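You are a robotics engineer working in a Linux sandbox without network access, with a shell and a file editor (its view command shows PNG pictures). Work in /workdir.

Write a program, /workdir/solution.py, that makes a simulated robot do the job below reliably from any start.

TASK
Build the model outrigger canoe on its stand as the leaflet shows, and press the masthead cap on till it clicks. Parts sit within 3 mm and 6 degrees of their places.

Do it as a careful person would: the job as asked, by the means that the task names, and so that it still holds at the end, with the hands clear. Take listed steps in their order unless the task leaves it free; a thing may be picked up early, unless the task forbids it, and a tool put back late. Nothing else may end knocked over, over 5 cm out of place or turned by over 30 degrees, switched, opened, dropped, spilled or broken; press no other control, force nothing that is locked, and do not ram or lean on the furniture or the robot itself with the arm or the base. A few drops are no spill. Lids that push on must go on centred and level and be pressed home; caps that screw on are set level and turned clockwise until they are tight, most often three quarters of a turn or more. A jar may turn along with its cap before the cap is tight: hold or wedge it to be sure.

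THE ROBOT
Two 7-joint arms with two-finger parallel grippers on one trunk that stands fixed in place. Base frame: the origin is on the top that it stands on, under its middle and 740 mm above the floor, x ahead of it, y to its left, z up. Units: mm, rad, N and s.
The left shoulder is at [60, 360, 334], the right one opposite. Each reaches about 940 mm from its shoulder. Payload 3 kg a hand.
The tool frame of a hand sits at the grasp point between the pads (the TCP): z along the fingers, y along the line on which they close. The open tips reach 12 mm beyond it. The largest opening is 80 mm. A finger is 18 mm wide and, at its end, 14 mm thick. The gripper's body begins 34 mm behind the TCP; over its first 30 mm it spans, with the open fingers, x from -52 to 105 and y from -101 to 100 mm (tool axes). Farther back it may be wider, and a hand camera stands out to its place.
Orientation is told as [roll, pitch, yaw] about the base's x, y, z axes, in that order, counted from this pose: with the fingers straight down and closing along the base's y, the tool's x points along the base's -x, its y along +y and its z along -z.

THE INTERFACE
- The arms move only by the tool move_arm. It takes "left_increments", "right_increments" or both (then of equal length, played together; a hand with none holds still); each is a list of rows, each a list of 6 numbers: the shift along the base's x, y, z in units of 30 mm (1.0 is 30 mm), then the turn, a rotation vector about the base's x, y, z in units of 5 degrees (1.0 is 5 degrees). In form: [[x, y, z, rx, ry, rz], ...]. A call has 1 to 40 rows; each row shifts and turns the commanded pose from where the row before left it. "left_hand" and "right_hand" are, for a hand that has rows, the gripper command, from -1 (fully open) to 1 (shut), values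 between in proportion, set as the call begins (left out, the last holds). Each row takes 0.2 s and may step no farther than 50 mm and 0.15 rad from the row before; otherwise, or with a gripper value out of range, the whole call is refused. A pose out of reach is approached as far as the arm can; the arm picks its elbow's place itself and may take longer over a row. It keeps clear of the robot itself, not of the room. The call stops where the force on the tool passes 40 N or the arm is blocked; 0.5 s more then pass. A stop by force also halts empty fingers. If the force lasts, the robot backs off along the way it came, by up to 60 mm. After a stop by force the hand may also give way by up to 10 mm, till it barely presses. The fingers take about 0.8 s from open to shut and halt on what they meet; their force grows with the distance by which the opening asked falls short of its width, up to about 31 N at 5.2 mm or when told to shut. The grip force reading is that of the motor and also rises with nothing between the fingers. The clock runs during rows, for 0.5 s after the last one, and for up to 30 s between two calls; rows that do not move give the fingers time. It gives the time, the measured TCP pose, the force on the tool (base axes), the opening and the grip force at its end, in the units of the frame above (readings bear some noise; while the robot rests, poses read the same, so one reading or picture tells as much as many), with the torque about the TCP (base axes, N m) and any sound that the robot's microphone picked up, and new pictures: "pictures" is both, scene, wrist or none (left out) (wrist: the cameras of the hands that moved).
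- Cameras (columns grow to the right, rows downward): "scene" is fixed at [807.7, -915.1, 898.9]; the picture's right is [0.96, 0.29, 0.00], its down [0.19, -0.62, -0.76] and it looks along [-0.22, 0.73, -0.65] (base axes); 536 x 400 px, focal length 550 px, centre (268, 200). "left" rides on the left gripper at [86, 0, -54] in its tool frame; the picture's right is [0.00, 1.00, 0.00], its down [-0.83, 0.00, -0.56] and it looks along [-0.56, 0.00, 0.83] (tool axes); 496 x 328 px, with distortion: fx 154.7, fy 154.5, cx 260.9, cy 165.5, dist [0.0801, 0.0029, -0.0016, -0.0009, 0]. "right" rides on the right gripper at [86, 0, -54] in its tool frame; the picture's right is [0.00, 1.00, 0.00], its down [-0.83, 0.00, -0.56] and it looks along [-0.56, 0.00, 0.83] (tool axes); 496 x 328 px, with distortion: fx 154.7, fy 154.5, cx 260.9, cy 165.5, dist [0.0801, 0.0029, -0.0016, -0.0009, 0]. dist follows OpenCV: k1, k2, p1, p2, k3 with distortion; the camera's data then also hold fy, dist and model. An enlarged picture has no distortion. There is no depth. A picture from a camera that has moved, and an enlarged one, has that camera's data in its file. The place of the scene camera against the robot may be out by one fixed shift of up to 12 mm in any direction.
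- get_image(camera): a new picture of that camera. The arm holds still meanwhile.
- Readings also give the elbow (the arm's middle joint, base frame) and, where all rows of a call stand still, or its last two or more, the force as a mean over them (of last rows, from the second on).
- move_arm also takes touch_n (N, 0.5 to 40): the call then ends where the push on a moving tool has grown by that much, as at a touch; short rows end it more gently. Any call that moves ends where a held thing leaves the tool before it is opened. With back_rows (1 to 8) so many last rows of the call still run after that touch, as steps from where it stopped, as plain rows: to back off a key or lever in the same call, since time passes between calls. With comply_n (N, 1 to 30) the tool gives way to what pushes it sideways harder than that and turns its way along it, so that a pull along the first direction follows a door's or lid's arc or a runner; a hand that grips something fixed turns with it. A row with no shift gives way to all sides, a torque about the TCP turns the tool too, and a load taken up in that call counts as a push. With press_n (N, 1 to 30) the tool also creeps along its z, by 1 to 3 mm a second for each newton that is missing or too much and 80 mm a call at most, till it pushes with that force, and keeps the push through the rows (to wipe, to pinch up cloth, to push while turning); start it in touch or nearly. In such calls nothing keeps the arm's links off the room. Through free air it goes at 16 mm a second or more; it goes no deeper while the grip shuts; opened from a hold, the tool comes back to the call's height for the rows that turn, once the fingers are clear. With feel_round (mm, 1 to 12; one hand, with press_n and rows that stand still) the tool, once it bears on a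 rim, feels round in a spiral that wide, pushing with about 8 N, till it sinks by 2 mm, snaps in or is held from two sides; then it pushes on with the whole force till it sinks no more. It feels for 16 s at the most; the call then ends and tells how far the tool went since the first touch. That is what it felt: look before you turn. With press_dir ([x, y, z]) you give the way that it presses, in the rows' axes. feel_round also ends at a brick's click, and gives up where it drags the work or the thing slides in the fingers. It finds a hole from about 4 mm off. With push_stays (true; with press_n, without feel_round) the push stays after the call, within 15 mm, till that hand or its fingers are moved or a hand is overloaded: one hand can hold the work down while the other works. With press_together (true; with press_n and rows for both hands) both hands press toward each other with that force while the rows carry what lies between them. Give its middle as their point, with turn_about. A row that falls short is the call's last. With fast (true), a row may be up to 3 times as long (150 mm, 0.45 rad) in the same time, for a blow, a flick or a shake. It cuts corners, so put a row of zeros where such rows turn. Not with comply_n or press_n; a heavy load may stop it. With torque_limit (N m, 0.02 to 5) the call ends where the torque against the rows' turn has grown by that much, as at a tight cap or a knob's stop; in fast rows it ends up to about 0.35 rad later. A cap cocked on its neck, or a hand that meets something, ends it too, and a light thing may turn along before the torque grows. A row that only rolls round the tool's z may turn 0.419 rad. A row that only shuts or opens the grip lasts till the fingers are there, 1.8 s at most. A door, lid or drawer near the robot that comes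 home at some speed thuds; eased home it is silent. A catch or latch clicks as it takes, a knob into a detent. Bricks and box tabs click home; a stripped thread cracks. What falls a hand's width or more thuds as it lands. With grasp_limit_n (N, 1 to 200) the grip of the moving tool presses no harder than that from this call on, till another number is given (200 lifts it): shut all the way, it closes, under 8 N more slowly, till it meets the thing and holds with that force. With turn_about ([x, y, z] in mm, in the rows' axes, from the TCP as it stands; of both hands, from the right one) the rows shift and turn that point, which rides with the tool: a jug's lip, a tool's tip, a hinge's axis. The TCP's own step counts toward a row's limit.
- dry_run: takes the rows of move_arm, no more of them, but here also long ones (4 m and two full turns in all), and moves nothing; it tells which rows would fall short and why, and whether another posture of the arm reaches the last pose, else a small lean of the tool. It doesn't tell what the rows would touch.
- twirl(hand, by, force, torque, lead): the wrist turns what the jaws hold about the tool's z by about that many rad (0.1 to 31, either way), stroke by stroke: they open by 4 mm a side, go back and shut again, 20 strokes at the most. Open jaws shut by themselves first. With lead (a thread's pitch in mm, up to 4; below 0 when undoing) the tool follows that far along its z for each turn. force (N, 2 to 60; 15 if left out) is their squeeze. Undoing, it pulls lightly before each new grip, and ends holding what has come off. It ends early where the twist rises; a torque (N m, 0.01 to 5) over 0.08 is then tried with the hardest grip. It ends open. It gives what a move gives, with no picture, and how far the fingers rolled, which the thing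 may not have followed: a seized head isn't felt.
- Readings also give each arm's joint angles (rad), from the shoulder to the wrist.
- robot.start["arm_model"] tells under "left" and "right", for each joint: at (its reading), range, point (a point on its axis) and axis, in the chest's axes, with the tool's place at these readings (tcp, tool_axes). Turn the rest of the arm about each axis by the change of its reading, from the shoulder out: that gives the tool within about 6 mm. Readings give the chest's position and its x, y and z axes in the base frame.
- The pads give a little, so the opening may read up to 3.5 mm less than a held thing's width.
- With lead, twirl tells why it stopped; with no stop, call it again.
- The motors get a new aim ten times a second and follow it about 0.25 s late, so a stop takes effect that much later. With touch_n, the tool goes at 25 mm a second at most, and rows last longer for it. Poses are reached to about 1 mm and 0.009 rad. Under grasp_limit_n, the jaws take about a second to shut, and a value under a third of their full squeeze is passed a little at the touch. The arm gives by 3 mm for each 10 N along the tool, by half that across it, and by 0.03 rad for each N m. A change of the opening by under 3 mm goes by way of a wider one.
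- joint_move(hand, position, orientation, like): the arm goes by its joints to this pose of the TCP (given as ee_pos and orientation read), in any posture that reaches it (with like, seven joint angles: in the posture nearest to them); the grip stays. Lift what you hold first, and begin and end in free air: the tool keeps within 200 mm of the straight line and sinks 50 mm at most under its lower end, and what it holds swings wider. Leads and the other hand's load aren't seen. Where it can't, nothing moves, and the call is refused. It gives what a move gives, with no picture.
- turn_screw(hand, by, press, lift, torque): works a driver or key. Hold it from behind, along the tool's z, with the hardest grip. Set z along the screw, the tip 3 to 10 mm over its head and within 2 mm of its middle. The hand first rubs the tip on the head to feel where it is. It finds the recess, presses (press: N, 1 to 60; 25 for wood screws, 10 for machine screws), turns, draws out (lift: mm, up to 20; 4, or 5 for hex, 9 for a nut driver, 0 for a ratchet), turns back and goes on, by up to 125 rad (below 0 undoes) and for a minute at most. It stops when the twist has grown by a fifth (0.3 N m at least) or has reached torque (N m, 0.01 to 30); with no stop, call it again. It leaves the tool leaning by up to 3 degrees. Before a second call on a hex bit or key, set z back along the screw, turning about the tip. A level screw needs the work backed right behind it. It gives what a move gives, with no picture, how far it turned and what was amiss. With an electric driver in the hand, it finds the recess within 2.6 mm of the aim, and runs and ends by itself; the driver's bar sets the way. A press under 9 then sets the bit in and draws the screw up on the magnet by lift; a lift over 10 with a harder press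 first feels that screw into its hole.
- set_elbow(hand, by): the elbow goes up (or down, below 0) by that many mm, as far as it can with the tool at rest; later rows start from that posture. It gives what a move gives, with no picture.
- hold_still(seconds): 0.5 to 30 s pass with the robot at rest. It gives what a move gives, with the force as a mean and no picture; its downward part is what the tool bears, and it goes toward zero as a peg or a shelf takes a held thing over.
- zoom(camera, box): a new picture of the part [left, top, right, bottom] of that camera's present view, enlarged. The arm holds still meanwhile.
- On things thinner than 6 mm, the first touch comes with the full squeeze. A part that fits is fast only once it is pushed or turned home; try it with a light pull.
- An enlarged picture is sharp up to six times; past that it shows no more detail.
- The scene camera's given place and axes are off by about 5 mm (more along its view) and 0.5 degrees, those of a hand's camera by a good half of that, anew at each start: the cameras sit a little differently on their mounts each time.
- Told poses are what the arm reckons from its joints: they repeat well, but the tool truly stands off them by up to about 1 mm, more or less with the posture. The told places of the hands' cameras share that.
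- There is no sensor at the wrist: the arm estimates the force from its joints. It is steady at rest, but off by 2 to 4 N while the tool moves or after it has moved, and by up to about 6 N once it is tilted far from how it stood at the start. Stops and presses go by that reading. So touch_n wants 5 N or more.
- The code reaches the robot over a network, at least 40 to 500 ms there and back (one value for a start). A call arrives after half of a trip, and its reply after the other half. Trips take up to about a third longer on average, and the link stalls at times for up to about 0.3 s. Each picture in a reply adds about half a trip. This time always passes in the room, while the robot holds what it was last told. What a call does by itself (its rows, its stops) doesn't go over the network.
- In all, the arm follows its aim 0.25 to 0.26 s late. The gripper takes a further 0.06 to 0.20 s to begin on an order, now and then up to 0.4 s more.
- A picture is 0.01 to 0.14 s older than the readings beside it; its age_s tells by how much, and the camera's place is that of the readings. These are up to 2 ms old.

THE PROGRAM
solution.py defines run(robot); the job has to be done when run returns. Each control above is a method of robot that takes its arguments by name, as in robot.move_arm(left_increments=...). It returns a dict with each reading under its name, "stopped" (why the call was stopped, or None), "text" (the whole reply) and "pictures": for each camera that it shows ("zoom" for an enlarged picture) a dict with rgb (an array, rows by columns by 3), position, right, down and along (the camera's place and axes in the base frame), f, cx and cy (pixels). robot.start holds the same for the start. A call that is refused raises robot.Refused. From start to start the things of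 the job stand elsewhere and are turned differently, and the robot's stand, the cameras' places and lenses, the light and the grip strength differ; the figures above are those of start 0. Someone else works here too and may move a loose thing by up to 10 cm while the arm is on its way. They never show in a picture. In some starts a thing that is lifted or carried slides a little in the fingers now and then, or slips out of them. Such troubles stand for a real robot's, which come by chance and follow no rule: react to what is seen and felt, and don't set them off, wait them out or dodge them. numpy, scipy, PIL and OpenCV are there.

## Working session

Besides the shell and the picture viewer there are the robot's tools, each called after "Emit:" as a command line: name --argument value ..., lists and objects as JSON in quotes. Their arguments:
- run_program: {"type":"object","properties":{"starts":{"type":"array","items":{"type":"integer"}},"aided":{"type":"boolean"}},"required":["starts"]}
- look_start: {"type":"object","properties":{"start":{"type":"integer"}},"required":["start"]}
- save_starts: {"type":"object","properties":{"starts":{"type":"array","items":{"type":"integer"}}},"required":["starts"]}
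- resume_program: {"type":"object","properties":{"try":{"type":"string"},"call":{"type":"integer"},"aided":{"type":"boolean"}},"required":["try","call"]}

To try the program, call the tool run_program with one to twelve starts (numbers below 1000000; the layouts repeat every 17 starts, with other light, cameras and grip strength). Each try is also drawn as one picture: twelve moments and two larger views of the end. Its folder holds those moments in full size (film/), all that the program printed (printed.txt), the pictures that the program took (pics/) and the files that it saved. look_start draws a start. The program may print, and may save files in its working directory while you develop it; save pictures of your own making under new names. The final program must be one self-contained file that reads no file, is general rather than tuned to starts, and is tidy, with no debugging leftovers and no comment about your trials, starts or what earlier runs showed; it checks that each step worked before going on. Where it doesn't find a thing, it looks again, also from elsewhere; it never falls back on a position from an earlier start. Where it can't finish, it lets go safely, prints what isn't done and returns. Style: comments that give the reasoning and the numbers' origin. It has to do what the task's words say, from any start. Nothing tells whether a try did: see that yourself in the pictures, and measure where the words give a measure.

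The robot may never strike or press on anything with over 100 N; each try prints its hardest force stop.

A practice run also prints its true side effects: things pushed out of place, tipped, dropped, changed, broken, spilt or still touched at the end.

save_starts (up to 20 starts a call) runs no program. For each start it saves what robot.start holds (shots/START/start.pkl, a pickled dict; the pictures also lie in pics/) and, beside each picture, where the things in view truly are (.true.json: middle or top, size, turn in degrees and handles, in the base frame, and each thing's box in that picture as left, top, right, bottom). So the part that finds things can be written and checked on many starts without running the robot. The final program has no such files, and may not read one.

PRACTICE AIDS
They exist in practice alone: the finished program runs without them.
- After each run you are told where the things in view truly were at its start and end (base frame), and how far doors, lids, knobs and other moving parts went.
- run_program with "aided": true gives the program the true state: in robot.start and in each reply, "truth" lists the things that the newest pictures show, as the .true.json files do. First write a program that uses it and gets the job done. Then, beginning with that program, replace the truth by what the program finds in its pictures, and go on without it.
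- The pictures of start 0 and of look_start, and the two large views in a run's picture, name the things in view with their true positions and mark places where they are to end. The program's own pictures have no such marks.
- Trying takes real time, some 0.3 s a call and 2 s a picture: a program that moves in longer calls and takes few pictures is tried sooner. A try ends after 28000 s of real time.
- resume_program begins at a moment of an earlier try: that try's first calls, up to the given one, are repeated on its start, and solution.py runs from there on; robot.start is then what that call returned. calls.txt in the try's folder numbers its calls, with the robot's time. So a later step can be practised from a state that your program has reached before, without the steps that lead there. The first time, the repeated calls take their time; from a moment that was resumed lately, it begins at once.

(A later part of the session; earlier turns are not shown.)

View /workdir/runs/002_start1/pics/000_scene.png

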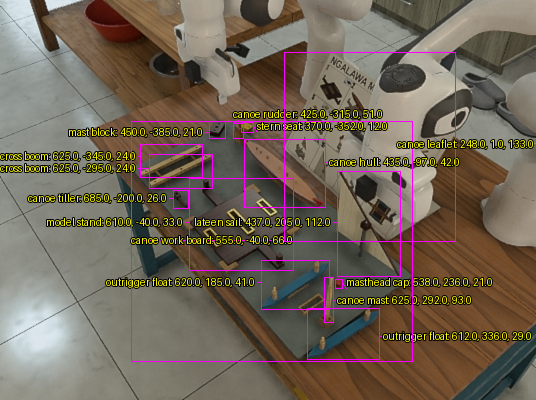

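```bash
cd /workdir; cat > tab.py <<'E'
import json,numpy as np,pickle,sys
rows={}
for s in range(17):
    th={}
    for c in ['scene','left','right']:
        for t in json.load(open(f'shots/{s}/pics/000_{c}.true.json'))['things']:
            th[(t['name'],tuple(t['centre']))]=t
    b=[t for t in th.values() if t['name']=='canoe work board'][0]
    st=pickle.load(open(f'shots/{s}/start.pkl','rb'))
    print(s,'board',b['centre'],b['yaw'],b['size'],b['foot_top_z'],'cam',st['pictures']['scene']['position'],st['pictures']['scene']['f'],st['pictures']['scene']['rgb'].shape,st['pictures']['left']['f'],st['pictures']['left']['rgb'].shape,st['left_ee_pos'],st['right_ee_pos'],st['chest position'])
    for t in th.values():
        a=np.radians(b['yaw']-90)
        d=np.array(t['centre'])-b['centre']
        R=np.array([[np.cos(a),np.sin(a)],[-np.sin(a),np.cos(a)]])
        rows.setdefault(t['name'],[]).append((s,np.round(R@d[:2]).tolist(),t['centre'][2],t['size'],t['yaw'],t['tilt'],t['foot_top_z'],{k:v for k,v in t.items() if k not in('name','centre','size','yaw','tilt','foot_top_z','box')}))
for k,v in rows.items():
    print(k)
    for r in v: print('  ',*r)
E
python3 tab.py
python3 -c "
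import pickle,numpy as np
from PIL import Image
ims=[pickle.load(open(f'shots/{s}/start.pkl','rb'))['pictures']['scene']['rgb'] for s in range(17)]
for k in range(3):
    W=Image.new('RGB',(536*3,800))
    for i,im in enumerate(ims[k*6:k*6+6]): W.paste(Image.fromarray(im),((i%3)*536,(i//3)*400))
    W.save(f'pics/all{k}.png')
"
```

```text
0 board [455.0, 10.0, 66.0] 90.0 [720.0, 340.0, 132.0] [0.0, 132.0] cam [ 807.7 -915.1  898.9] 549.5 (400, 536, 3) 154.7 (328, 496, 3) [494.6, 261.5, 253.1] [610.3, -98.9, 271.7] [0.1, 0.0, 334.0]
1 board [555.0, -40.0, 66.0] 90.0 [720.0, 340.0, 132.0] [0.0, 132.0] cam [1093.3  711.4 1040.4] 549.5 (400, 536, 3) 154.7 (328, 496, 3) [494.0, 263.6, 276.5] [552.2, -225.4, 294.7] [0.1, -0.1, 333.9]
2 board [555.0, -140.0, 66.0] 90.0 [720.0, 340.0, 132.0] [0.0, 132.0] cam [1238.8 -815.9 1055.1] 549.5 (400, 536, 3) 154.7 (328, 496, 3) [605.7, 148.6, 323.2] [532.8, -424.0, 264.4] [0.1, -0.1, 334.1]
3 board [555.0, 10.0, 66.0] 90.0 [720.0, 340.0, 132.0] [0.0, 132.0] cam [ 1752.6 -1300.   1431.7] 549.5 (400, 536, 3) 154.7 (328, 496, 3) [527.2, 349.6, 294.4] [603.7, -210.0, 322.5] [0.1, 0.1, 333.9]
4 board [505.0, -90.0, 66.0] 90.0 [720.0, 340.0, 132.0] [0.0, 132.0] cam [ 912.5  -32.8 1006.8] 519.6 (400, 536, 3) 154.7 (328, 496, 3) [622.4, 279.0, 251.4] [521.7, -297.3, 311.9] [-0.1, 0.1, 333.9]
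5 board [555.0, -140.0, 66.0] 90.0 [720.0, 340.0, 132.0] [0.0, 132.0] cam [1140.1  597.1  424.7] 549.5 (400, 536, 3) 154.7 (328, 496, 3) [530.6, 149.6, 303.0] [558.3, -349.7, 306.3] [0.2, 0.1, 334.0]
6 board [555.0, -90.0, 66.0] 90.0 [720.0, 340.0, 132.0] [0.0, 132.0] cam [ 967.6  107.8 1372.6] 549.5 (400, 536, 3) 154.7 (328, 496, 3) [646.3, 182.2, 265.7] [575.4, -327.3, 274.0] [0.0, -0.2, 334.0]
7 board [505.0, 10.0, 66.0] 90.0 [720.0, 340.0, 132.0] [0.0, 132.0] cam [1017.5  564.9  799.9] 524.1 (400, 536, 3) 154.7 (328, 496, 3) [473.9, 235.7, 289.5] [667.1, -180.7, 311.4] [-0.1, -0.0, 334.0]
8 board [505.0, 10.0, 66.0] 90.0 [720.0, 340.0, 132.0] [0.0, 132.0] cam [ 727.7  152.7 1055.6] 421.8 (400, 536, 3) 154.7 (328, 496, 3) [546.8, 264.5, 282.5] [644.5, -148.7, 261.0] [0.0, 0.1, 333.9]
9 board [555.0, -90.0, 66.0] 90.0 [720.0, 340.0, 132.0] [0.0, 132.0] cam [981.9 877.7 859.3] 549.5 (400, 536, 3) 154.7 (328, 496, 3) [507.2, 162.6, 292.3] [515.0, -263.9, 257.5] [-0.0, 0.1, 333.9]
10 board [555.0, -40.0, 66.0] 90.0 [720.0, 340.0, 132.0] [0.0, 132.0] cam [1304.9  902.9  615.6] 549.5 (400, 536, 3) 154.7 (328, 496, 3) [570.1, 271.2, 307.7] [606.3, -174.7, 259.2] [0.2, -0.1, 334.0]
11 board [505.0, 10.0, 66.0] 90.0 [720.0, 340.0, 132.0] [0.0, 132.0] cam [1180.3 -790.1  956.2] 549.5 (400, 536, 3) 154.7 (328, 496, 3) [549.2, 245.8, 290.5] [603.0, -138.4, 351.3] [0.0, 0.0, 334.0]
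12 board [555.0, 10.0, 66.0] 90.0 [720.0, 340.0, 132.0] [0.0, 132.0] cam [907.3 595.6 957.2] 434.2 (400, 536, 3) 154.7 (328, 496, 3) [477.4, 346.1, 332.3] [589.7, -91.5, 301.2] [0.1, -0.1, 334.0]
13 board [555.0, 10.0, 66.0] 90.0 [720.0, 340.0, 132.0] [0.0, 132.0] cam [814.2 714.3 802.7] 476.6 (400, 536, 3) 154.7 (328, 496, 3) [502.1, 379.9, 349.0] [667.5, -203.1, 256.3] [0.3, 0.0, 333.8]
14 board [555.0, -140.0, 66.0] 90.0 [720.0, 340.0, 132.0] [0.0, 132.0] cam [1094.5 -581.9  855.6] 409.1 (400, 536, 3) 154.7 (328, 496, 3) [663.8, 202.8, 253.2] [526.7, -322.1, 273.5] [0.1, 0.1, 334.0]
15 board [555.0, 10.0, 66.0] 90.0 [720.0, 340.0, 132.0] [0.0, 132.0] cam [949.9 718.1 695.2] 426.5 (400, 536, 3) 154.7 (328, 496, 3) [455.4, 254.9, 320.9] [574.0, -158.3, 313.2] [-0.1, -0.0, 334.0]
16 board [505.0, 10.0, 66.0] 90.0 [720.0, 340.0, 132.0] [0.0, 132.0] cam [818.7 597.  810.1] 478.1 (400, 536, 3) 154.7 (328, 496, 3) [461.5, 258.0, 355.3] [509.7, -145.9, 356.5] [-0.0, 0.1, 333.9]
canoe hull
   0 [-120.0, -57.0] 42.0 [326.0, 46.0, 60.0] 90.0 0 [12.0, 72.0] {}
   1 [-120.0, -57.0] 42.0 [326.0, 46.0, 60.0] 90.0 0 [12.0, 72.0] {}
   2 [-120.0, -57.0] 42.0 [326.0, 46.0, 60.0] 90.0 0 [12.0, 72.0] {}
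   3 [-120.0, -57.0] 42.0 [326.0, 46.0, 60.0] 90.0 0 [12.0, 72.0] {}
   4 [-156.0, -57.0] 42.0 [326.0, 46.0, 60.0] -87.0 0 [12.0, 72.0] {}
   5 [-120.0, -57.0] 42.0 [326.0, 46.0, 60.0] 90.0 0 [12.0, 72.0] {}
   6 [-120.0, -57.0] 42.0 [326.0, 46.0, 60.0] 90.0 0 [12.0, 72.0] {}
   7 [-120.0, -57.0] 42.0 [326.0, 46.0, 60.0] 90.0 0 [12.0, 72.0] {}
   8 [-120.0, -57.0] 42.0 [326.0, 46.0, 60.0] 90.0 0 [12.0, 72.0] {}
   9 [-120.0, -57.0] 42.0 [326.0, 46.0, 60.0] 90.0 0 [12.0, 72.0] {}
   10 [-120.0, -57.0] 42.0 [326.0, 46.0, 60.0] 90.0 0 [12.0, 72.0] {}
   11 [-120.0, -57.0] 42.0 [326.0, 46.0, 60.0] 90.0 0 [12.0, 72.0] {}
   12 [-120.0, -57.0] 42.0 [326.0, 46.0, 60.0] 90.0 0 [12.0, 72.0] {}
   13 [-120.0, -57.0] 42.0 [326.0, 46.0, 60.0] 90.0 0 [12.0, 72.0] {}
   14 [-149.0, -57.0] 42.0 [326.0, 46.0, 60.0] 86.0 0 [12.0, 72.0] {}
   15 [-120.0, -57.0] 42.0 [326.0, 46.0, 60.0] 90.0 0 [12.0, 72.0] {}
   16 [-83.0, -70.0] 42.0 [326.0, 46.0, 60.0] -90.0 0 [12.0, 72.0] {}
outrigger float
   0 [65.0, 225.0] 41.0 [196.0, 20.0, 57.0] 180.0 0 [12.0, 69.0] {}
   0 [69.0, 430.0] 29.0 [196.0, 20.0, 57.0] -158.0 0 [0.0, 57.0] {}
   1 [65.0, 225.0] 41.0 [196.0, 20.0, 57.0] 180.0 0 [12.0, 69.0] {}
   1 [57.0, 376.0] 29.0 [196.0, 20.0, 57.0] -4.0 0 [0.0, 57.0] {}
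   2 [92.0, 448.0] 10.0 [196.0, 20.0, 57.0] -138.0 90 [0.0, 20.0] {}
   2 [65.0, 280.0] 41.0 [196.0, 20.0, 57.0] 180.0 0 [12.0, 69.0] {}
   3 [65.0, 225.0] 41.0 [196.0, 20.0, 57.0] 180.0 0 [12.0, 69.0] {}
   3 [65.0, 280.0] 41.0 [196.0, 20.0, 57.0] 180.0 0 [12.0, 69.0] {}
   4 [65.0, 225.0] 41.0 [196.0, 20.0, 57.0] 180.0 0 [12.0, 69.0] {}
   4 [65.0, 280.0] 41.0 [196.0, 20.0, 57.0] 180.0 0 [12.0, 69.0] {}
   5 [-163.0, 283.0] 41.0 [196.0, 20.0, 57.0] -88.0 0 [12.0, 69.0] {}
   5 [150.0, 310.0] 41.0 [196.0, 20.0, 57.0] 101.0 0 [12.0, 69.0] {}
   6 [65.0, 225.0] 41.0 [196.0, 20.0, 57.0] 180.0 0 [12.0, 69.0] {}
   6 [65.0, 280.0] 41.0 [196.0, 20.0, 57.0] 180.0 0 [12.0, 69.0] {}
   7 [65.0, 225.0] 41.0 [196.0, 20.0, 57.0] 180.0 0 [12.0, 69.0] {}
   7 [-17.0, 345.0] 41.0 [196.0, 20.0, 57.0] -108.0 0 [12.0, 69.0] {}
   8 [15.0, 413.0] 29.0 [196.0, 20.0, 57.0] 26.0 0 [0.0, 57.0] {}
   8 [65.0, 280.0] 41.0 [196.0, 20.0, 57.0] 180.0 0 [12.0, 69.0] {}
   9 [65.0, 225.0] 41.0 [196.0, 20.0, 57.0] 180.0 0 [12.0, 69.0] {}
   9 [65.0, 280.0] 41.0 [196.0, 20.0, 57.0] 180.0 0 [12.0, 69.0] {}
   10 [65.0, 225.0] 41.0 [196.0, 20.0, 57.0] 180.0 0 [12.0, 69.0] {}
   10 [65.0, 280.0] 41.0 [196.0, 20.0, 57.0] 180.0 0 [12.0, 69.0] {}
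   11 [65.0, 225.0] 41.0 [196.0, 20.0, 57.0] 180.0 0 [12.0, 69.0] {}
   11 [65.0, 280.0] 41.0 [196.0, 20.0, 57.0] 180.0 0 [12.0, 69.0] {}
   12 [65.0, 225.0] 41.0 [196.0, 20.0, 57.0] 180.0 0 [12.0, 69.0] {}
   12 [127.0, 407.0] 30.0 [196.0, 20.0, 57.0] 104.0 3 [-4.0, 64.0] {}
   13 [65.0, 225.0] 41.0 [196.0, 20.0, 57.0] 180.0 0 [12.0, 69.0] {}
   13 [-36.0, 388.0] 30.0 [196.0, 20.0, 57.0] 61.0 5 [-5.0, 66.0] {}
   14 [65.0, 225.0] 41.0 [196.0, 20.0, 57.0] 180.0 0 [12.0, 69.0] {}
   14 [7.0, 359.0] 41.0 [196.0, 20.0, 57.0] 79.0 0 [12.0, 69.0] {}
   15 [41.0, 410.0] 29.0 [196.0, 20.0, 57.0] 154.0 0 [0.0, 57.0] {}
   15 [65.0, 280.0] 41.0 [196.0, 20.0, 57.0] 180.0 0 [12.0, 69.0] {}
   16 [65.0, 225.0] 41.0 [196.0, 20.0, 57.0] 180.0 0 [12.0, 69.0] {}
   16 [65.0, 280.0] 41.0 [196.0, 20.0, 57.0] 180.0 0 [12.0, 69.0] {}
cross boom
   0 [70.0, -255.0] 24.0 [188.0, 14.0, 9.0] 180.0 0 [19.0, 28.0] {}
   0 [70.0, -305.0] 24.0 [188.0, 14.0, 9.0] 180.0 0 [19.0, 28.0] {}
   1 [70.0, -255.0] 24.0 [188.0, 14.0, 9.0] 180.0 0 [19.0, 28.0] {}
   1 [70.0, -305.0] 24.0 [188.0, 14.0, 9.0] 180.0 0 [19.0, 28.0] {}
   2 [70.0, -255.0] 24.0 [188.0, 14.0, 9.0] 180.0 0 [19.0, 28.0] {}
   2 [70.0, -305.0] 24.0 [188.0, 14.0, 9.0] 180.0 0 [19.0, 28.0] {}
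   3 [70.0, -255.0] 24.0 [188.0, 14.0, 9.0] 180.0 0 [19.0, 28.0] {}
   3 [70.0, -305.0] 24.0 [188.0, 14.0, 9.0] 180.0 0 [19.0, 28.0] {}
   4 [70.0, -255.0] 24.0 [188.0, 14.0, 9.0] 180.0 0 [19.0, 28.0] {}
   4 [70.0, -305.0] 24.0 [188.0, 14.0, 9.0] 180.0 0 [19.0, 28.0] {}
   5 [70.0, -255.0] 24.0 [188.0, 14.0, 9.0] 180.0 0 [19.0, 28.0] {}
   5 [70.0, -305.0] 24.0 [188.0, 14.0, 9.0] 180.0 0 [19.0, 28.0] {}
   6 [70.0, -255.0] 24.0 [188.0, 14.0, 9.0] 180.0 0 [19.0, 28.0] {}
   6 [70.0, -305.0] 24.0 [188.0, 14.0, 9.0] 180.0 0 [19.0, 28.0] {}
   7 [70.0, -255.0] 24.0 [188.0, 14.0, 9.0] 180.0 0 [19.0, 28.0] {}
   7 [70.0, -305.0] 24.0 [188.0, 14.0, 9.0] 180.0 0 [19.0, 28.0] {}
   8 [70.0, -255.0] 24.0 [188.0, 14.0, 9.0] 180.0 0 [19.0, 28.0] {}
   8 [70.0, -305.0] 24.0 [188.0, 14.0, 9.0] 180.0 0 [19.0, 28.0] {}
   9 [70.0, -255.0] 24.0 [188.0, 14.0, 9.0] 180.0 0 [19.0, 28.0] {}
   9 [70.0, -305.0] 24.0 [188.0, 14.0, 9.0] 180.0 0 [19.0, 28.0] {}
   10 [70.0, -255.0] 24.0 [188.0, 14.0, 9.0] 180.0 0 [19.0, 28.0] {}
   10 [70.0, -305.0] 24.0 [188.0, 14.0, 9.0] 180.0 0 [19.0, 28.0] {}
   11 [70.0, -255.0] 24.0 [188.0, 14.0, 9.0] 180.0 0 [19.0, 28.0] {}
   11 [70.0, -305.0] 24.0 [188.0, 14.0, 9.0] 180.0 0 [19.0, 28.0] {}
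   12 [70.0, -255.0] 24.0 [188.0, 14.0, 9.0] 180.0 0 [19.0, 28.0] {}
   12 [70.0, -305.0] 24.0 [188.0, 14.0, 9.0] 180.0 0 [19.0, 28.0] {}
   13 [70.0, -255.0] 24.0 [188.0, 14.0, 9.0] 180.0 0 [19.0, 28.0] {}
   13 [70.0, -305.0] 24.0 [188.0, 14.0, 9.0] 180.0 0 [19.0, 28.0] {}
   14 [70.0, -255.0] 24.0 [188.0, 14.0, 9.0] 180.0 0 [19.0, 28.0] {}
   14 [70.0, -305.0] 24.0 [188.0, 14.0, 9.0] 180.0 0 [19.0, 28.0] {}
   15 [70.0, -255.0] 24.0 [188.0, 14.0, 9.0] 180.0 0 [19.0, 28.0] {}
   15 [70.0, -305.0] 24.0 [188.0, 14.0, 9.0] 180.0 0 [19.0, 28.0] {}
   16 [70.0, -255.0] 24.0 [188.0, 14.0, 9.0] 180.0 0 [19.0, 28.0] {}
   16 [70.0, -305.0] 24.0 [188.0, 14.0, 9.0] 180.0 0 [19.0, 28.0] {}
mast block
   0 [-68.0, -328.0] 21.0 [48.0, 32.0, 18.0] 15.0 0 [12.0, 30.0] {}
   1 [-105.0, -345.0] 21.0 [48.0, 32.0, 18.0] -147.0 0 [12.0, 30.0] {}
   2 [-22.0, -385.0] 9.0 [48.0, 32.0, 18.0] -4.0 0 [0.0, 18.0] {}
   3 [-98.0, -369.0] 18.0 [48.0, 32.0, 18.0] -117.0 20 [0.0, 37.0] {}
   4 [21.0, -379.0] 16.0 [48.0, 32.0, 18.0] -145.0 16 [0.0, 32.0] {}
   5 [-124.0, -367.0] 19.0 [48.0, 32.0, 18.0] 100.0 24 [0.0, 38.0] {}
   6 [-157.0, -371.0] 18.0 [48.0, 32.0, 18.0] -119.0 19 [0.0, 35.0] {}
   7 [110.0, -372.0] 17.0 [48.0, 32.0, 18.0] -19.0 22 [0.0, 34.0] {}
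   8 [3.0, -373.0] 15.0 [48.0, 32.0, 18.0] 0.0 27 [0.0, 31.0] {}
   9 [135.0, -372.0] 18.0 [48.0, 32.0, 18.0] -33.0 20 [0.0, 35.0] {}
   10 [-128.0, -355.0] 21.0 [48.0, 32.0, 18.0] 104.0 0 [12.0, 30.0] {}
   11 [18.0, -401.0] 9.0 [48.0, 32.0, 18.0] -173.0 0 [0.0, 18.0] {}
   12 [26.0, -201.0] 21.0 [48.0, 32.0, 18.0] -48.0 0 [12.0, 30.0] {}
   13 [-139.0, -338.0] 21.0 [48.0, 32.0, 18.0] 39.0 0 [12.0, 30.0] {}
   14 [45.0, -391.0] 9.0 [48.0, 32.0, 18.0] -157.0 0 [0.0, 18.0] {}
   15 [-37.0, -367.0] 18.0 [48.0, 32.0, 18.0] 164.0 27 [0.0, 37.0] {}
   16 [106.0, -384.0] 15.0 [48.0, 32.0, 18.0] 32.0 23 [0.0, 31.0] {}
stern seat
   0 [-4.0, -349.0] 17.0 [32.0, 34.0, 9.0] 151.0 0 [12.0, 21.0] {}
   1 [-185.0, -312.0] 12.0 [32.0, 34.0, 9.0] 113.0 19 [0.0, 23.0] {}
   2 [-187.0, -350.0] 11.0 [32.0, 34.0, 9.0] 113.0 18 [0.0, 22.0] {}
   3 [-9.0, -207.0] 17.0 [32.0, 34.0, 9.0] -145.0 0 [12.0, 21.0] {}
   4 [47.0, -201.0] 17.0 [32.0, 34.0, 9.0] -55.0 0 [12.0, 21.0] {}
   5 [-53.0, -193.0] 17.0 [32.0, 34.0, 9.0] -111.0 0 [12.0, 21.0] {}
   6 [-219.0, -257.0] 5.0 [32.0, 34.0, 9.0] 13.0 0 [0.0, 9.0] {}
   7 [-141.0, -415.0] 5.0 [32.0, 34.0, 9.0] 130.0 0 [0.0, 9.0] {}
   8 [-232.0, -277.0] 5.0 [32.0, 34.0, 9.0] -49.0 0 [0.0, 9.0] {}
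   9 [-92.0, -370.0] 12.0 [32.0, 34.0, 9.0] -97.0 27 [0.0, 24.0] {}
   10 [82.0, -204.0] 17.0 [32.0, 34.0, 9.0] 39.0 0 [12.0, 21.0] {}
   11 [-68.0, -333.0] 17.0 [32.0, 34.0, 9.0] -120.0 0 [12.0, 21.0] {}
   12 [-233.0, -296.0] 5.0 [32.0, 34.0, 9.0] -57.0 0 [0.0, 9.0] {}
   13 [12.0, -195.0] 17.0 [32.0, 34.0, 9.0] -174.0 0 [12.0, 21.0] {}
   14 [127.0, -370.0] 12.0 [32.0, 34.0, 9.0] -9.0 25 [0.0, 24.0] {}
   15 [-216.0, -322.0] 5.0 [32.0, 34.0, 9.0] 94.0 0 [0.0, 9.0] {}
   16 [-125.0, -341.0] 17.0 [32.0, 34.0, 9.0] -25.0 0 [12.0, 21.0] {}
canoe rudder
   0 [-130.0, -275.0] 51.0 [42.0, 12.0, 71.0] 90.0 0 [15.0, 86.0] {}
   1 [-130.0, -275.0] 51.0 [42.0, 12.0, 71.0] 90.0 0 [15.0, 86.0] {}
   2 [-130.0, -275.0] 51.0 [42.0, 12.0, 71.0] 90.0 0 [15.0, 86.0] {}
   3 [-130.0, -275.0] 51.0 [42.0, 12.0, 71.0] 90.0 0 [15.0, 86.0] {}
   4 [-130.0, -275.0] 51.0 [42.0, 12.0, 71.0] 90.0 0 [15.0, 86.0] {}
   5 [-130.0, -275.0] 51.0 [42.0, 12.0, 71.0] 90.0 0 [15.0, 86.0] {}
   6 [-130.0, -275.0] 51.0 [42.0, 12.0, 71.0] 90.0 0 [15.0, 86.0] {}
   7 [-130.0, -275.0] 51.0 [42.0, 12.0, 71.0] 90.0 0 [15.0, 86.0] {}
   9 [-130.0, -275.0] 51.0 [42.0, 12.0, 71.0] 90.0 0 [15.0, 86.0] {}
   10 [-130.0, -275.0] 51.0 [42.0, 12.0, 71.0] 90.0 0 [15.0, 86.0] {}
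   11 [-130.0, -275.0] 51.0 [42.0, 12.0, 71.0] 90.0 0 [15.0, 86.0] {}
   12 [-130.0, -275.0] 51.0 [42.0, 12.0, 71.0] 90.0 0 [15.0, 86.0] {}
   13 [-130.0, -275.0] 51.0 [42.0, 12.0, 71.0] 90.0 0 [15.0, 86.0] {}
   14 [-130.0, -275.0] 51.0 [42.0, 12.0, 71.0] 90.0 0 [15.0, 86.0] {}
   15 [-130.0, -275.0] 51.0 [42.0, 12.0, 71.0] 90.0 0 [15.0, 86.0] {}
   16 [-130.0, -275.0] 51.0 [42.0, 12.0, 71.0] 90.0 0 [15.0, 86.0] {}
canoe tiller
   0 [130.0, -159.0] 26.0 [59.0, 13.0, 13.0] 90.0 0 [19.0, 32.0] {}
   1 [130.0, -160.0] 26.0 [59.0, 13.0, 13.0] 90.0 0 [19.0, 32.0] {}
   2 [130.0, -159.0] 26.0 [59.0, 13.0, 13.0] 90.0 0 [19.0, 32.0] {}
   3 [130.0, -159.0] 26.0 [59.0, 13.0, 13.0] 90.0 0 [19.0, 32.0] {}
   4 [130.0, -159.0] 26.0 [59.0, 13.0, 13.0] 90.0 0 [19.0, 32.0] {}
   5 [130.0, -159.0] 26.0 [59.0, 13.0, 13.0] 90.0 0 [19.0, 32.0] {}
   6 [130.0, -159.0] 26.0 [59.0, 13.0, 13.0] 90.0 0 [19.0, 32.0] {}
   7 [130.0, -160.0] 26.0 [59.0, 13.0, 13.0] 90.0 0 [19.0, 32.0] {}
   8 [130.0, -159.0] 26.0 [59.0, 13.0, 13.0] 90.0 0 [19.0, 32.0] {}
   9 [130.0, -160.0] 26.0 [59.0, 13.0, 13.0] 90.0 0 [19.0, 32.0] {}
   10 [130.0, -159.0] 26.0 [59.0, 13.0, 13.0] 90.0 0 [19.0, 32.0] {}
   11 [130.0, -159.0] 26.0 [59.0, 13.0, 13.0] 90.0 0 [19.0, 32.0] {}
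   12 [130.0, -159.0] 26.0 [59.0, 13.0, 13.0] 90.0 0 [19.0, 32.0] {}
   13 [130.0, -159.0] 26.0 [59.0, 13.0, 13.0] 90.0 0 [19.0, 32.0] {}
   14 [130.0, -159.0] 26.0 [59.0, 13.0, 13.0] 90.0 0 [19.0, 32.0] {}
   15 [130.0, -159.0] 26.0 [59.0, 13.0, 13.0] 90.0 0 [19.0, 32.0] {}
   16 [130.0, -159.0] 26.0 [59.0, 13.0, 13.0] 90.0 0 [19.0, 32.0] {}
canoe mast
   0 [70.0, 332.0] 93.0 [10.0, 10.0, 162.0] 90.0 0 [12.0, 174.0] {}
   1 [70.0, 332.0] 93.0 [10.0, 10.0, 162.0] 90.0 0 [12.0, 174.0] {}
   2 [70.0, 332.0] 93.0 [10.0, 10.0, 162.0] 90.0 0 [12.0, 174.0] {}
   3 [70.0, 332.0] 93.0 [10.0, 10.0, 162.0] 90.0 0 [12.0, 174.0] {}
   4 [70.0, 332.0] 93.0 [10.0, 10.0, 162.0] 90.0 0 [12.0, 174.0] {}
   5 [70.0, 332.0] 93.0 [10.0, 10.0, 162.0] 90.0 0 [12.0, 174.0] {}
   6 [70.0, 332.0] 93.0 [10.0, 10.0, 162.0] 90.0 0 [12.0, 174.0] {}
   7 [70.0, 332.0] 93.0 [10.0, 10.0, 162.0] 90.0 0 [12.0, 174.0] {}
   8 [70.0, 332.0] 93.0 [10.0, 10.0, 162.0] 90.0 0 [12.0, 174.0] {}
   9 [70.0, 332.0] 93.0 [10.0, 10.0, 162.0] 90.0 0 [12.0, 174.0] {}
   10 [70.0, 332.0] 93.0 [10.0, 10.0, 162.0] 90.0 0 [12.0, 174.0] {}
   11 [70.0, 332.0] 93.0 [10.0, 10.0, 162.0] 90.0 0 [12.0, 174.0] {}
   12 [70.0, 332.0] 93.0 [10.0, 10.0, 162.0] 90.0 0 [12.0, 174.0] {}
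   13 [70.0, 332.0] 93.0 [10.0, 10.0, 162.0] 90.0 0 [12.0, 174.0] {}
   14 [70.0, 332.0] 93.0 [10.0, 10.0, 162.0] 90.0 0 [12.0, 174.0] {}
   15 [70.0, 332.0] 93.0 [10.0, 10.0, 162.0] 90.0 0 [12.0, 174.0] {}
   16 [70.0, 332.0] 93.0 [10.0, 10.0, 162.0] 90.0 0 [12.0, 174.0] {}
lateen sail
   0 [-118.0, 245.0] 112.0 [216.0, 22.0, 179.0] 90.0 4 [16.0, 207.0] {}
   1 [-118.0, 245.0] 112.0 [216.0, 22.0, 179.0] 90.0 4 [16.0, 207.0] {}
   2 [-118.0, 245.0] 112.0 [216.0, 22.0, 179.0] 90.0 4 [16.0, 207.0] {}
   3 [-118.0, 245.0] 112.0 [216.0, 22.0, 179.0] 90.0 4 [16.0, 207.0] {}
   4 [-118.0, 245.0] 112.0 [216.0, 22.0, 179.0] 90.0 4 [16.0, 207.0] {}
   5 [-118.0, 245.0] 112.0 [216.0, 22.0, 179.0] 90.0 4 [16.0, 207.0] {}
   6 [-118.0, 245.0] 112.0 [216.0, 22.0, 179.0] 90.0 4 [16.0, 207.0] {}
   7 [-118.0, 245.0] 112.0 [216.0, 22.0, 179.0] 90.0 4 [16.0, 207.0] {}
   8 [-118.0, 245.0] 112.0 [216.0, 22.0, 179.0] 90.0 4 [16.0, 207.0] {}
   9 [-118.0, 245.0] 112.0 [216.0, 22.0, 179.0] 90.0 4 [16.0, 207.0] {}
   10 [-118.0, 245.0] 112.0 [216.0, 22.0, 179.0] 90.0 4 [16.0, 207.0] {}
   11 [-118.0, 245.0] 112.0 [216.0, 22.0, 179.0] 90.0 4 [16.0, 207.0] {}
   12 [-118.0, 245.0] 112.0 [216.0, 22.0, 179.0] 90.0 4 [16.0, 207.0] {}
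   13 [-118.0, 245.0] 112.0 [216.0, 22.0, 179.0] 90.0 4 [16.0, 207.0] {}
   14 [-118.0, 245.0] 112.0 [216.0, 22.0, 179.0] 90.0 4 [16.0, 207.0] {}
   15 [-118.0, 245.0] 112.0 [216.0, 22.0, 179.0] 90.0 4 [16.0, 207.0] {}
   16 [-118.0, 245.0] 112.0 [216.0, 22.0, 179.0] 90.0 4 [16.0, 207.0] {}
masthead cap
   0 [-52.0, 407.0] 8.0 [15.0, 15.0, 18.0] -8.0 132 [-4.0, 21.0] {}
   1 [-17.0, 276.0] 21.0 [15.0, 15.0, 18.0] 125.0 0 [12.0, 30.0] {}
   2 [-13.0, 356.0] 21.0 [15.0, 15.0, 18.0] 34.0 0 [12.0, 30.0] {}
   3 [131.0, 406.0] 7.0 [15.0, 15.0, 18.0] 39.0 88 [-3.0, 18.0] {}
   4 [-71.0, 34.0] 21.0 [15.0, 15.0, 18.0] 72.0 0 [12.0, 30.0] {}
   5 [-67.0, 3.0] 21.0 [15.0, 15.0, 18.0] -19.0 0 [12.0, 30.0] {}
   6 [-64.0, 198.0] 21.0 [15.0, 15.0, 18.0] 123.0 0 [12.0, 30.0] {}
   7 [179.0, -58.0] 9.0 [15.0, 15.0, 18.0] -129.0 0 [0.0, 18.0] {}
   8 [-70.0, 260.0] 21.0 [15.0, 15.0, 18.0] -96.0 0 [12.0, 30.0] {}
   9 [129.0, 349.0] 21.0 [15.0, 15.0, 18.0] 89.0 0 [12.0, 30.0] {}
   10 [142.0, 375.0] 9.0 [15.0, 15.0, 18.0] -48.0 0 [0.0, 18.0] {}
   11 [186.0, 294.0] 9.0 [15.0, 15.0, 18.0] 34.0 0 [0.0, 18.0] {}
   12 [40.0, 387.0] 9.0 [15.0, 15.0, 18.0] 153.0 0 [0.0, 18.0] {}
   13 [78.0, 373.0] 8.0 [15.0, 15.0, 18.0] -176.0 90 [-3.0, 18.0] {}
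   14 [-70.0, 149.0] 21.0 [15.0, 15.0, 18.0] -71.0 0 [12.0, 30.0] {}
   15 [24.0, 243.0] 21.0 [15.0, 15.0, 18.0] -7.0 0 [12.0, 30.0] {}
   16 [-82.0, 329.0] 21.0 [15.0, 15.0, 18.0] -176.0 0 [12.0, 30.0] {}
model stand
   0 [55.0, 0.0] 33.0 [320.0, 194.0, 42.0] 90.0 0 [12.0, 54.0] {}
   1 [55.0, 0.0] 33.0 [320.0, 194.0, 42.0] 90.0 0 [12.0, 54.0] {}
   2 [55.0, 0.0] 33.0 [320.0, 194.0, 42.0] 90.0 0 [12.0, 54.0] {}
   3 [55.0, 0.0] 33.0 [320.0, 194.0, 42.0] 90.0 0 [12.0, 54.0] {}
   4 [55.0, 0.0] 33.0 [320.0, 194.0, 42.0] 90.0 0 [12.0, 54.0] {}
   5 [55.0, 0.0] 33.0 [320.0, 194.0, 42.0] 90.0 0 [12.0, 54.0] {}
   6 [55.0, 0.0] 33.0 [320.0, 194.0, 42.0] 90.0 0 [12.0, 54.0] {}
   7 [55.0, 0.0] 33.0 [320.0, 194.0, 42.0] 90.0 0 [12.0, 54.0] {}
   8 [55.0, 0.0] 33.0 [320.0, 194.0, 42.0] 90.0 0 [12.0, 54.0] {}
   9 [55.0, 0.0] 33.0 [320.0, 194.0, 42.0] 90.0 0 [12.0, 54.0] {}
   10 [55.0, 0.0] 33.0 [320.0, 194.0, 42.0] 90.0 0 [12.0, 54.0] {}
   11 [55.0, 0.0] 33.0 [320.0, 194.0, 42.0] 90.0 0 [12.0, 54.0] {}
   12 [55.0, 0.0] 33.0 [320.0, 194.0, 42.0] 90.0 0 [12.0, 54.0] {}
   13 [55.0, 0.0] 33.0 [320.0, 194.0, 42.0] 90.0 0 [12.0, 54.0] {}
   14 [55.0, 0.0] 33.0 [320.0, 194.0, 42.0] 90.0 0 [12.0, 54.0] {}
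   15 [55.0, 0.0] 33.0 [320.0, 194.0, 42.0] 90.0 0 [12.0, 54.0] {}
   16 [55.0, 0.0] 33.0 [320.0, 194.0, 42.0] 90.0 0 [12.0, 54.0] {}
canoe work board
   0 [0.0, 0.0] 66.0 [720.0, 340.0, 132.0] 90.0 0 [0.0, 132.0] {}
   1 [0.0, 0.0] 66.0 [720.0, 340.0, 132.0] 90.0 0 [0.0, 132.0] {}
   2 [0.0, 0.0] 66.0 [720.0, 340.0, 132.0] 90.0 0 [0.0, 132.0] {}
   3 [0.0, 0.0] 66.0 [720.0, 340.0, 132.0] 90.0 0 [0.0, 132.0] {}
   4 [0.0, 0.0] 66.0 [720.0, 340.0, 132.0] 90.0 0 [0.0, 132.0] {}
   5 [0.0, 0.0] 66.0 [720.0, 340.0, 132.0] 90.0 0 [0.0, 132.0] {}
   6 [0.0, 0.0] 66.0 [720.0, 340.0, 132.0] 90.0 0 [0.0, 132.0] {}
   7 [0.0, 0.0] 66.0 [720.0, 340.0, 132.0] 90.0 0 [0.0, 132.0] {}
   8 [0.0, 0.0] 66.0 [720.0, 340.0, 132.0] 90.0 0 [0.0, 132.0] {}
   9 [0.0, 0.0] 66.0 [720.0, 340.0, 132.0] 90.0 0 [0.0, 132.0] {}
   10 [0.0, 0.0] 66.0 [720.0, 340.0, 132.0] 90.0 0 [0.0, 132.0] {}
   11 [0.0, 0.0] 66.0 [720.0, 340.0, 132.0] 90.0 0 [0.0, 132.0] {}
   12 [0.0, 0.0] 66.0 [720.0, 340.0, 132.0] 90.0 0 [0.0, 132.0] {}
   13 [0.0, 0.0] 66.0 [720.0, 340.0, 132.0] 90.0 0 [0.0, 132.0] {}
   14 [0.0, 0.0] 66.0 [720.0, 340.0, 132.0] 90.0 0 [0.0, 132.0] {}
   15 [0.0, 0.0] 66.0 [720.0, 340.0, 132.0] 90.0 0 [0.0, 132.0] {}
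   16 [0.0, 0.0] 66.0 [720.0, 340.0, 132.0] 90.0 0 [0.0, 132.0] {}
canoe leaflet
   0 [-292.0, 30.0] 133.0 [420.0, 193.0, 265.0] 88.0 0 [0.0, 265.0] {}
   1 [-307.0, 41.0] 133.0 [420.0, 193.0, 265.0] 88.0 0 [0.0, 265.0] {}
   2 [-285.0, -33.0] 133.0 [420.0, 193.0, 265.0] 91.0 0 [0.0, 265.0] {}
   4 [-305.0, 0.0] 133.0 [420.0, 193.0, 265.0] 90.0 0 [0.0, 265.0] {}
   5 [-305.0, 22.0] 133.0 [420.0, 193.0, 265.0] 85.0 0 [0.0, 265.0] {}
   6 [-306.0, 5.0] 133.0 [420.0, 193.0, 265.0] 93.0 0 [0.0, 265.0] {}
   7 [-293.0, -55.0] 133.0 [420.0, 193.0, 265.0] 87.0 0 [0.0, 265.0] {}
   9 [-293.0, 4.0] 133.0 [420.0, 193.0, 265.0] 93.0 0 [0.0, 265.0] {}
   10 [-305.0, -32.0] 133.0 [420.0, 193.0, 265.0] 96.0 0 [0.0, 265.0] {}
   12 [-306.0, 9.0] 133.0 [420.0, 193.0, 265.0] 88.0 0 [0.0, 265.0] {}
   14 [-300.0, 45.0] 133.0 [420.0, 193.0, 265.0] 89.0 0 [0.0, 265.0] {}
   15 [-289.0, -6.0] 133.0 [420.0, 193.0, 265.0] 91.0 0 [0.0, 265.0] {}
   16 [-306.0, 50.0] 133.0 [420.0, 193.0, 265.0] 93.0 0 [0.0, 265.0] {}
```

View /workdir/pics/all0.png

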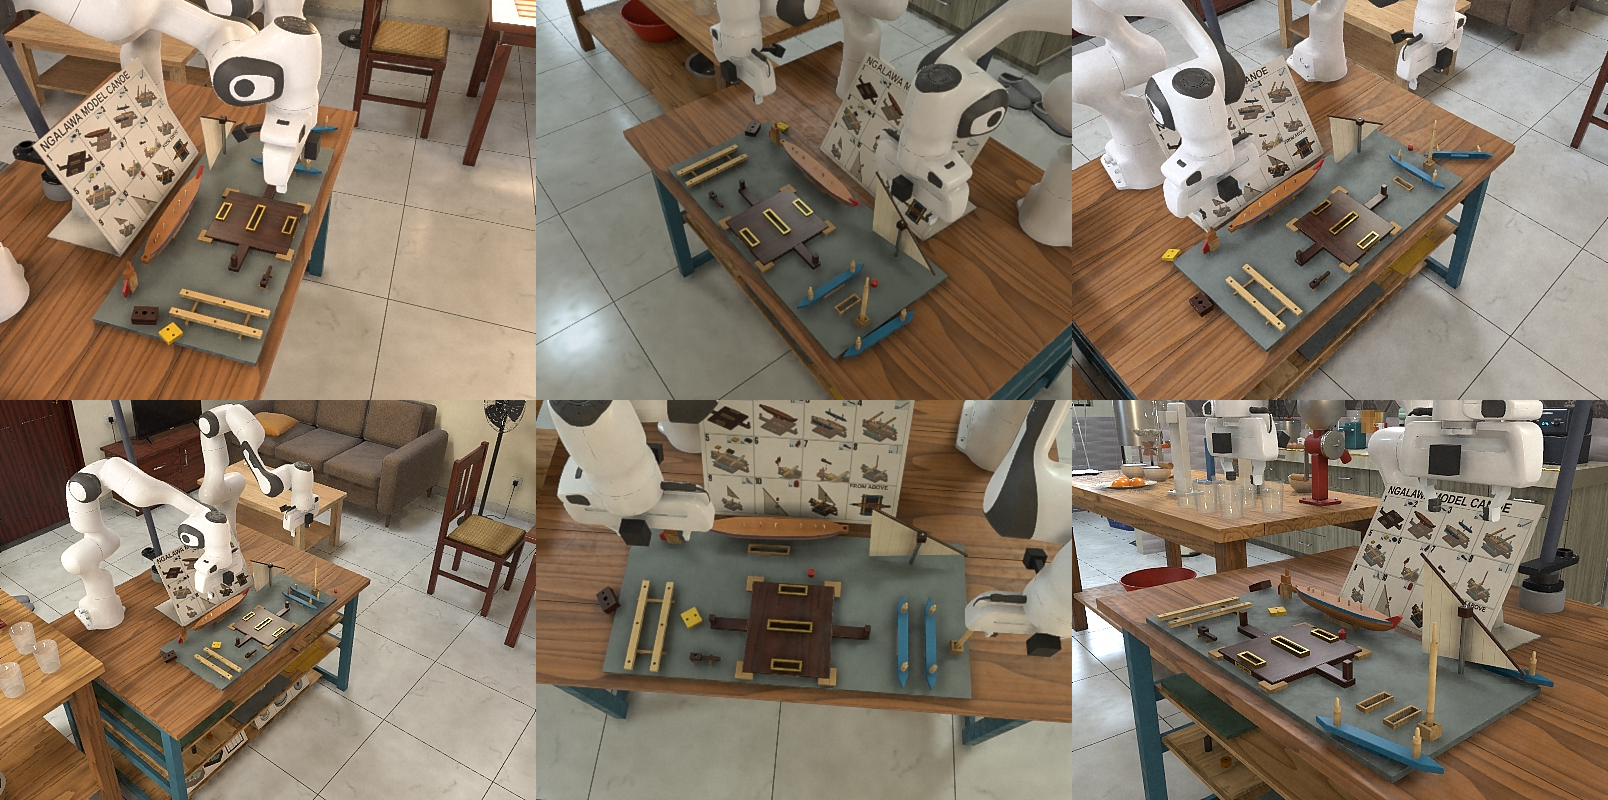

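```bash
cd /workdir; cat > solution.py <<'E'
import numpy as np
from PIL import Image
def run(robot):
    r=robot.move_arm(left_increments=[[0,1,0.5,0,0,0]]*10,right_increments=[[0,-1,0.5,0,0,0]]*10,pictures="scene")
    print(r['text'])
    print(r.keys())
    for t in r['truth'] if isinstance(r['truth'],list) else [r['truth']]: print(t)
    tr=r['truth']
    b=[t for t in tr if t['name']=='canoe leaflet'][0]['box']
    print(b)
    z=robot.zoom(camera='scene',box=[max(0,b[0]),max(0,b[1]),b[2],b[3]])
    print({k:(v if k!='rgb' else v.shape) for k,v in z['pictures']['zoom'].items()})
    w=(b[2]-b[0])/3;h=(b[3]-max(0,b[1]))/3
    for i in range(3):
        for j in range(3):
            z=robot.zoom(camera='scene',box=[int(b[0]+j*w),int(max(0,b[1])+i*h),int(b[0]+(j+1)*w),int(max(0,b[1])+(i+1)*h)])
            print(z['text'][-300:],z['pictures']['zoom']['rgb'].shape)
E
```

```text
(no output)
```

Emit:
run_program --starts '[6]' --aided true

```text
start 6: the program crashed; ended at 3 s after 1 calls; force stops 0; side effects: none; picture: runs/003_start6/film.png
truly, at the start (base frame, mm): canoe hull middle [435.0, -147.0, 42.0], turned 90.0 degrees; outrigger float middle [620.0, 135.0, 41.0], turned 180.0 degrees; cross boom middle [625.0, -345.0, 24.0], turned 180.0 degrees; outrigger float middle [620.0, 190.0, 41.0], turned 180.0 degrees; cross boom middle [625.0, -395.0, 24.0], turned 180.0 degrees; mast block middle [398.0, -461.0, 18.0], turned -119.0 degrees; stern seat middle [336.0, -347.0, 5.0], turned 13.0 degrees; canoe rudder middle [425.0, -365.0, 51.0], turned 90.0 degrees; canoe tiller middle [685.0, -249.0, 26.0], turned 90.0 degrees; canoe mast middle [625.0, 242.0, 93.0], turned 90.0 degrees; lateen sail middle [437.0, 155.0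, 112.0], turned 90.0 degrees; masthead cap middle [491.0, 108.0, 21.0], turned 123.0 degrees; model stand middle [610.0, -90.0, 33.0], turned 90.0 degrees; canoe work board middle [555.0, -90.0, 66.0], turned 90.0 degrees; canoe leaflet middle [249.0, -85.0, 133.0], turned 93.0 degrees
truly, at the end (base frame, mm): canoe hull middle [435.0, -147.0, 42.0], turned 90.0 degrees; outrigger float middle [620.0, 135.0, 41.0], turned 180.0 degrees; cross boom middle [625.0, -345.0, 24.0], turned 180.0 degrees; outrigger float middle [620.0, 190.0, 41.0], turned 180.0 degrees; cross boom middle [625.0, -395.0, 24.0], turned 180.0 degrees; mast block middle [398.0, -461.0, 18.0], turned -119.0 degrees; stern seat middle [336.0, -347.0, 5.0], turned 13.0 degrees; canoe rudder middle [425.0, -365.0, 51.0], turned 90.0 degrees; canoe tiller middle [685.0, -249.0, 26.0], turned 90.0 degrees; canoe mast middle [625.0, 242.0, 93.0], turned 90.0 degrees; lateen sail middle [437.0, 155.0, 112.0], turned 90.0 degrees; masthead cap middle [491.0, 108.0, 21.0], turned 123.0 degrees
'left_force', 'left_torque', 'left_finger_gap', 'left_grip_force', 'left_joint angles', 'left_elbow', 'right_ee_pos', 'right_orientation', 'right_force', 'right_torque', 'right_finger_gap', 'right_grip_force', 'right_joint angles', 'right_elbow', "left joints allow a turn about the tool's z of", "right joints allow a turn about the tool's z of", 'chest position', 'chest axes', 'truth', 'pictures'])
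{'name': 'canoe hull', 'centre': [435.0, -147.0, 42.0], 'size': [326.0, 46.0, 60.0], 'yaw': 90.0, 'tilt': 0, 'foot_top_z': [12.0, 72.0]}
{'name': 'outrigger float', 'centre': [620.0, 135.0, 41.0], 'size': [196.0, 20.0, 57.0], 'yaw': 180.0, 'tilt': 0, 'foot_top_z': [12.0, 69.0]}
{'name': 'cross boom', 'centre': [625.0, -345.0, 24.0], 'size': [188.0, 14.0, 9.0], 'yaw': 180.0, 'tilt': 0, 'foot_top_z': [19.0, 28.0]}
{'name': 'outrigger float', 'centre': [620.0, 190.0, 41.0], 'size': [196.0, 20.0, 57.0], 'yaw': 180.0, 'tilt': 0, 'foot_top_z': [12.0, 69.0]}
{'name': 'cross boom', 'centre': [625.0, -395.0, 24.0], 'size': [188.0, 14.0, 9.0], 'yaw': 180.0, 'tilt': 0, 'foot_top_z': [19.0, 28.0]}
{'name': 'mast block', 'centre': [398.0, -461.0, 18.0], 'size': [48.0, 32.0, 18.0], 'yaw': -119.0, 'tilt': 19, 'foot_top_z': [0.0, 35.0]}
{'name': 'stern seat', 'centre': [336.0, -347.0, 5.0], 'size': [32.0, 34.0, 9.0], 'yaw': 13.0, 'tilt': 0, 'foot_top_z': [0.0, 9.0]}
{'name': 'canoe rudder', 'centre': [425.0, -365.0, 51.0], 'size': [42.0, 12.0, 71.0], 'yaw': 90.0, 'tilt': 0, 'foot_top_z': [15.0, 86.0]}
{'name': 'canoe tiller', 'centre': [685.0, -249.0, 26.0], 'size': [59.0, 13.0, 13.0], 'yaw': 90.0, 'tilt': 0, 'foot_top_z': [19.0, 32.0]}
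{'name': 'canoe mast', 'centre': [625.0, 242.0, 93.0], 'size': [10.0, 10.0, 162.0], 'yaw': 90.0, 'tilt': 0, 'foot_top_z': [12.0, 174.0]}
{'name': 'lateen sail', 'centre': [437.0, 155.0, 112.0], 'size': [216.0, 22.0, 179.0], 'yaw': 90.0, 'tilt': 4, 'foot_top_z': [16.0, 207.0]}
{'name': 'masthead cap', 'centre': [491.0, 108.0, 21.0], 'size': [15.0, 15.0, 18.0], 'yaw': 123.0, 'tilt': 0, 'foot_top_z': [12.0, 30.0]}
Traceback (most recent call last):
  File "solution.py", line 9, in run
    b=[t for t in tr if t['name']=='canoe leaflet'][0]['box']
      ~~~~~~~~~~~~~~~~~~~~~~~~~~~~~~~~~~~~~~~~~~~~~^^^
IndexError: list index out of range
```

```bash
cd /workdir; ls runs/003_start6 runs/003_start6/*/; head -c 1500 runs/003_start6/printed.txt; cat runs/003_start6/calls.txt
```

```text
runs/003_start6:
calls.txt
film
film.png
pics
printed.txt
solution.py

runs/003_start6/film/:
00_0s.png
01_0s.png
02_0s.png
03_3s.png
04_3s.png
05_3s.png
06_3s.png
07_3s.png
08_3s.png
09_3s.png
10_3s.png
11_3s.png

runs/003_start6/pics/:
000_left.json
000_left.png
000_right.json
000_right.png
000_scene.json
000_scene.png
001_scene.json
001_scene.png
clock: 2.8
left_ee_pos: [646.2, 482.0, 415.9]
left_orientation: [-0.004, 0.0, -0.002]
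left_force: [1.2, -0.2, -0.9]
left_torque: [0.04, 0.12, -0.06]
left_finger_gap: 79.9
left_grip_force: 0.0
left_joint angles: [-0.093, 0.117, -0.122, 1.705, 0.017, 1.319, -0.218]
left_elbow: [177.1, 381.0, 638.0]
right_ee_pos: [575.8, -627.2, 423.3]
right_orientation: [0.003, 0.002, 0.002]
right_force: [0.4, -1.2, -0.6]
right_torque: [0.15, 0.07, -0.12]
right_finger_gap: 79.9
right_grip_force: 0.1
right_joint angles: [-0.222, 0.061, -0.265, 1.759, 0.019, 1.326, -0.492]
right_elbow: [152.2, -403.2, 645.0]
left joints allow a turn about the tool's z of: [3.316, -2.269]
right joints allow a turn about the tool's z of: [2.443, -3.142]
chest position: [0.0, -0.2, 334.0]
chest axes: [[1.0, 0.0, -0.0001], [0.0, 1.0, 0.0], [0.0001, 0.0, 1.0]]
dict_keys(['stopped', 'text', 'clock', 'left_ee_pos', 'left_orientation', 'left_force', 'left_torque', 'left_finger_gap', 'left_grip_force', 'left_joint angles', 'left_elbow', 'right_ee_pos', 'right_orientation', 'right_force', 'right_torque', 'right_finger_gap', 'right_grip_force', 'right_joint angles', 'right_elbow', "left joints allow a turn about the tool's z of", "right joints allow a turn about the tool's z of", 'chest position', 'chest axes', 'truth', 'pictures'])
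{'name': 'canoe hull', 'centre': [435.0, -147.0, 42.0], 'size': [326.0, 46.0, 60.0], 'yaw': 90.0, 'tilt': 0, 'foot_top_z': [12.0, 72.0]}
{'name': 'outrigger float', 'centre': [620.0, 135.0, 41.01 2.8 s move_arm
```

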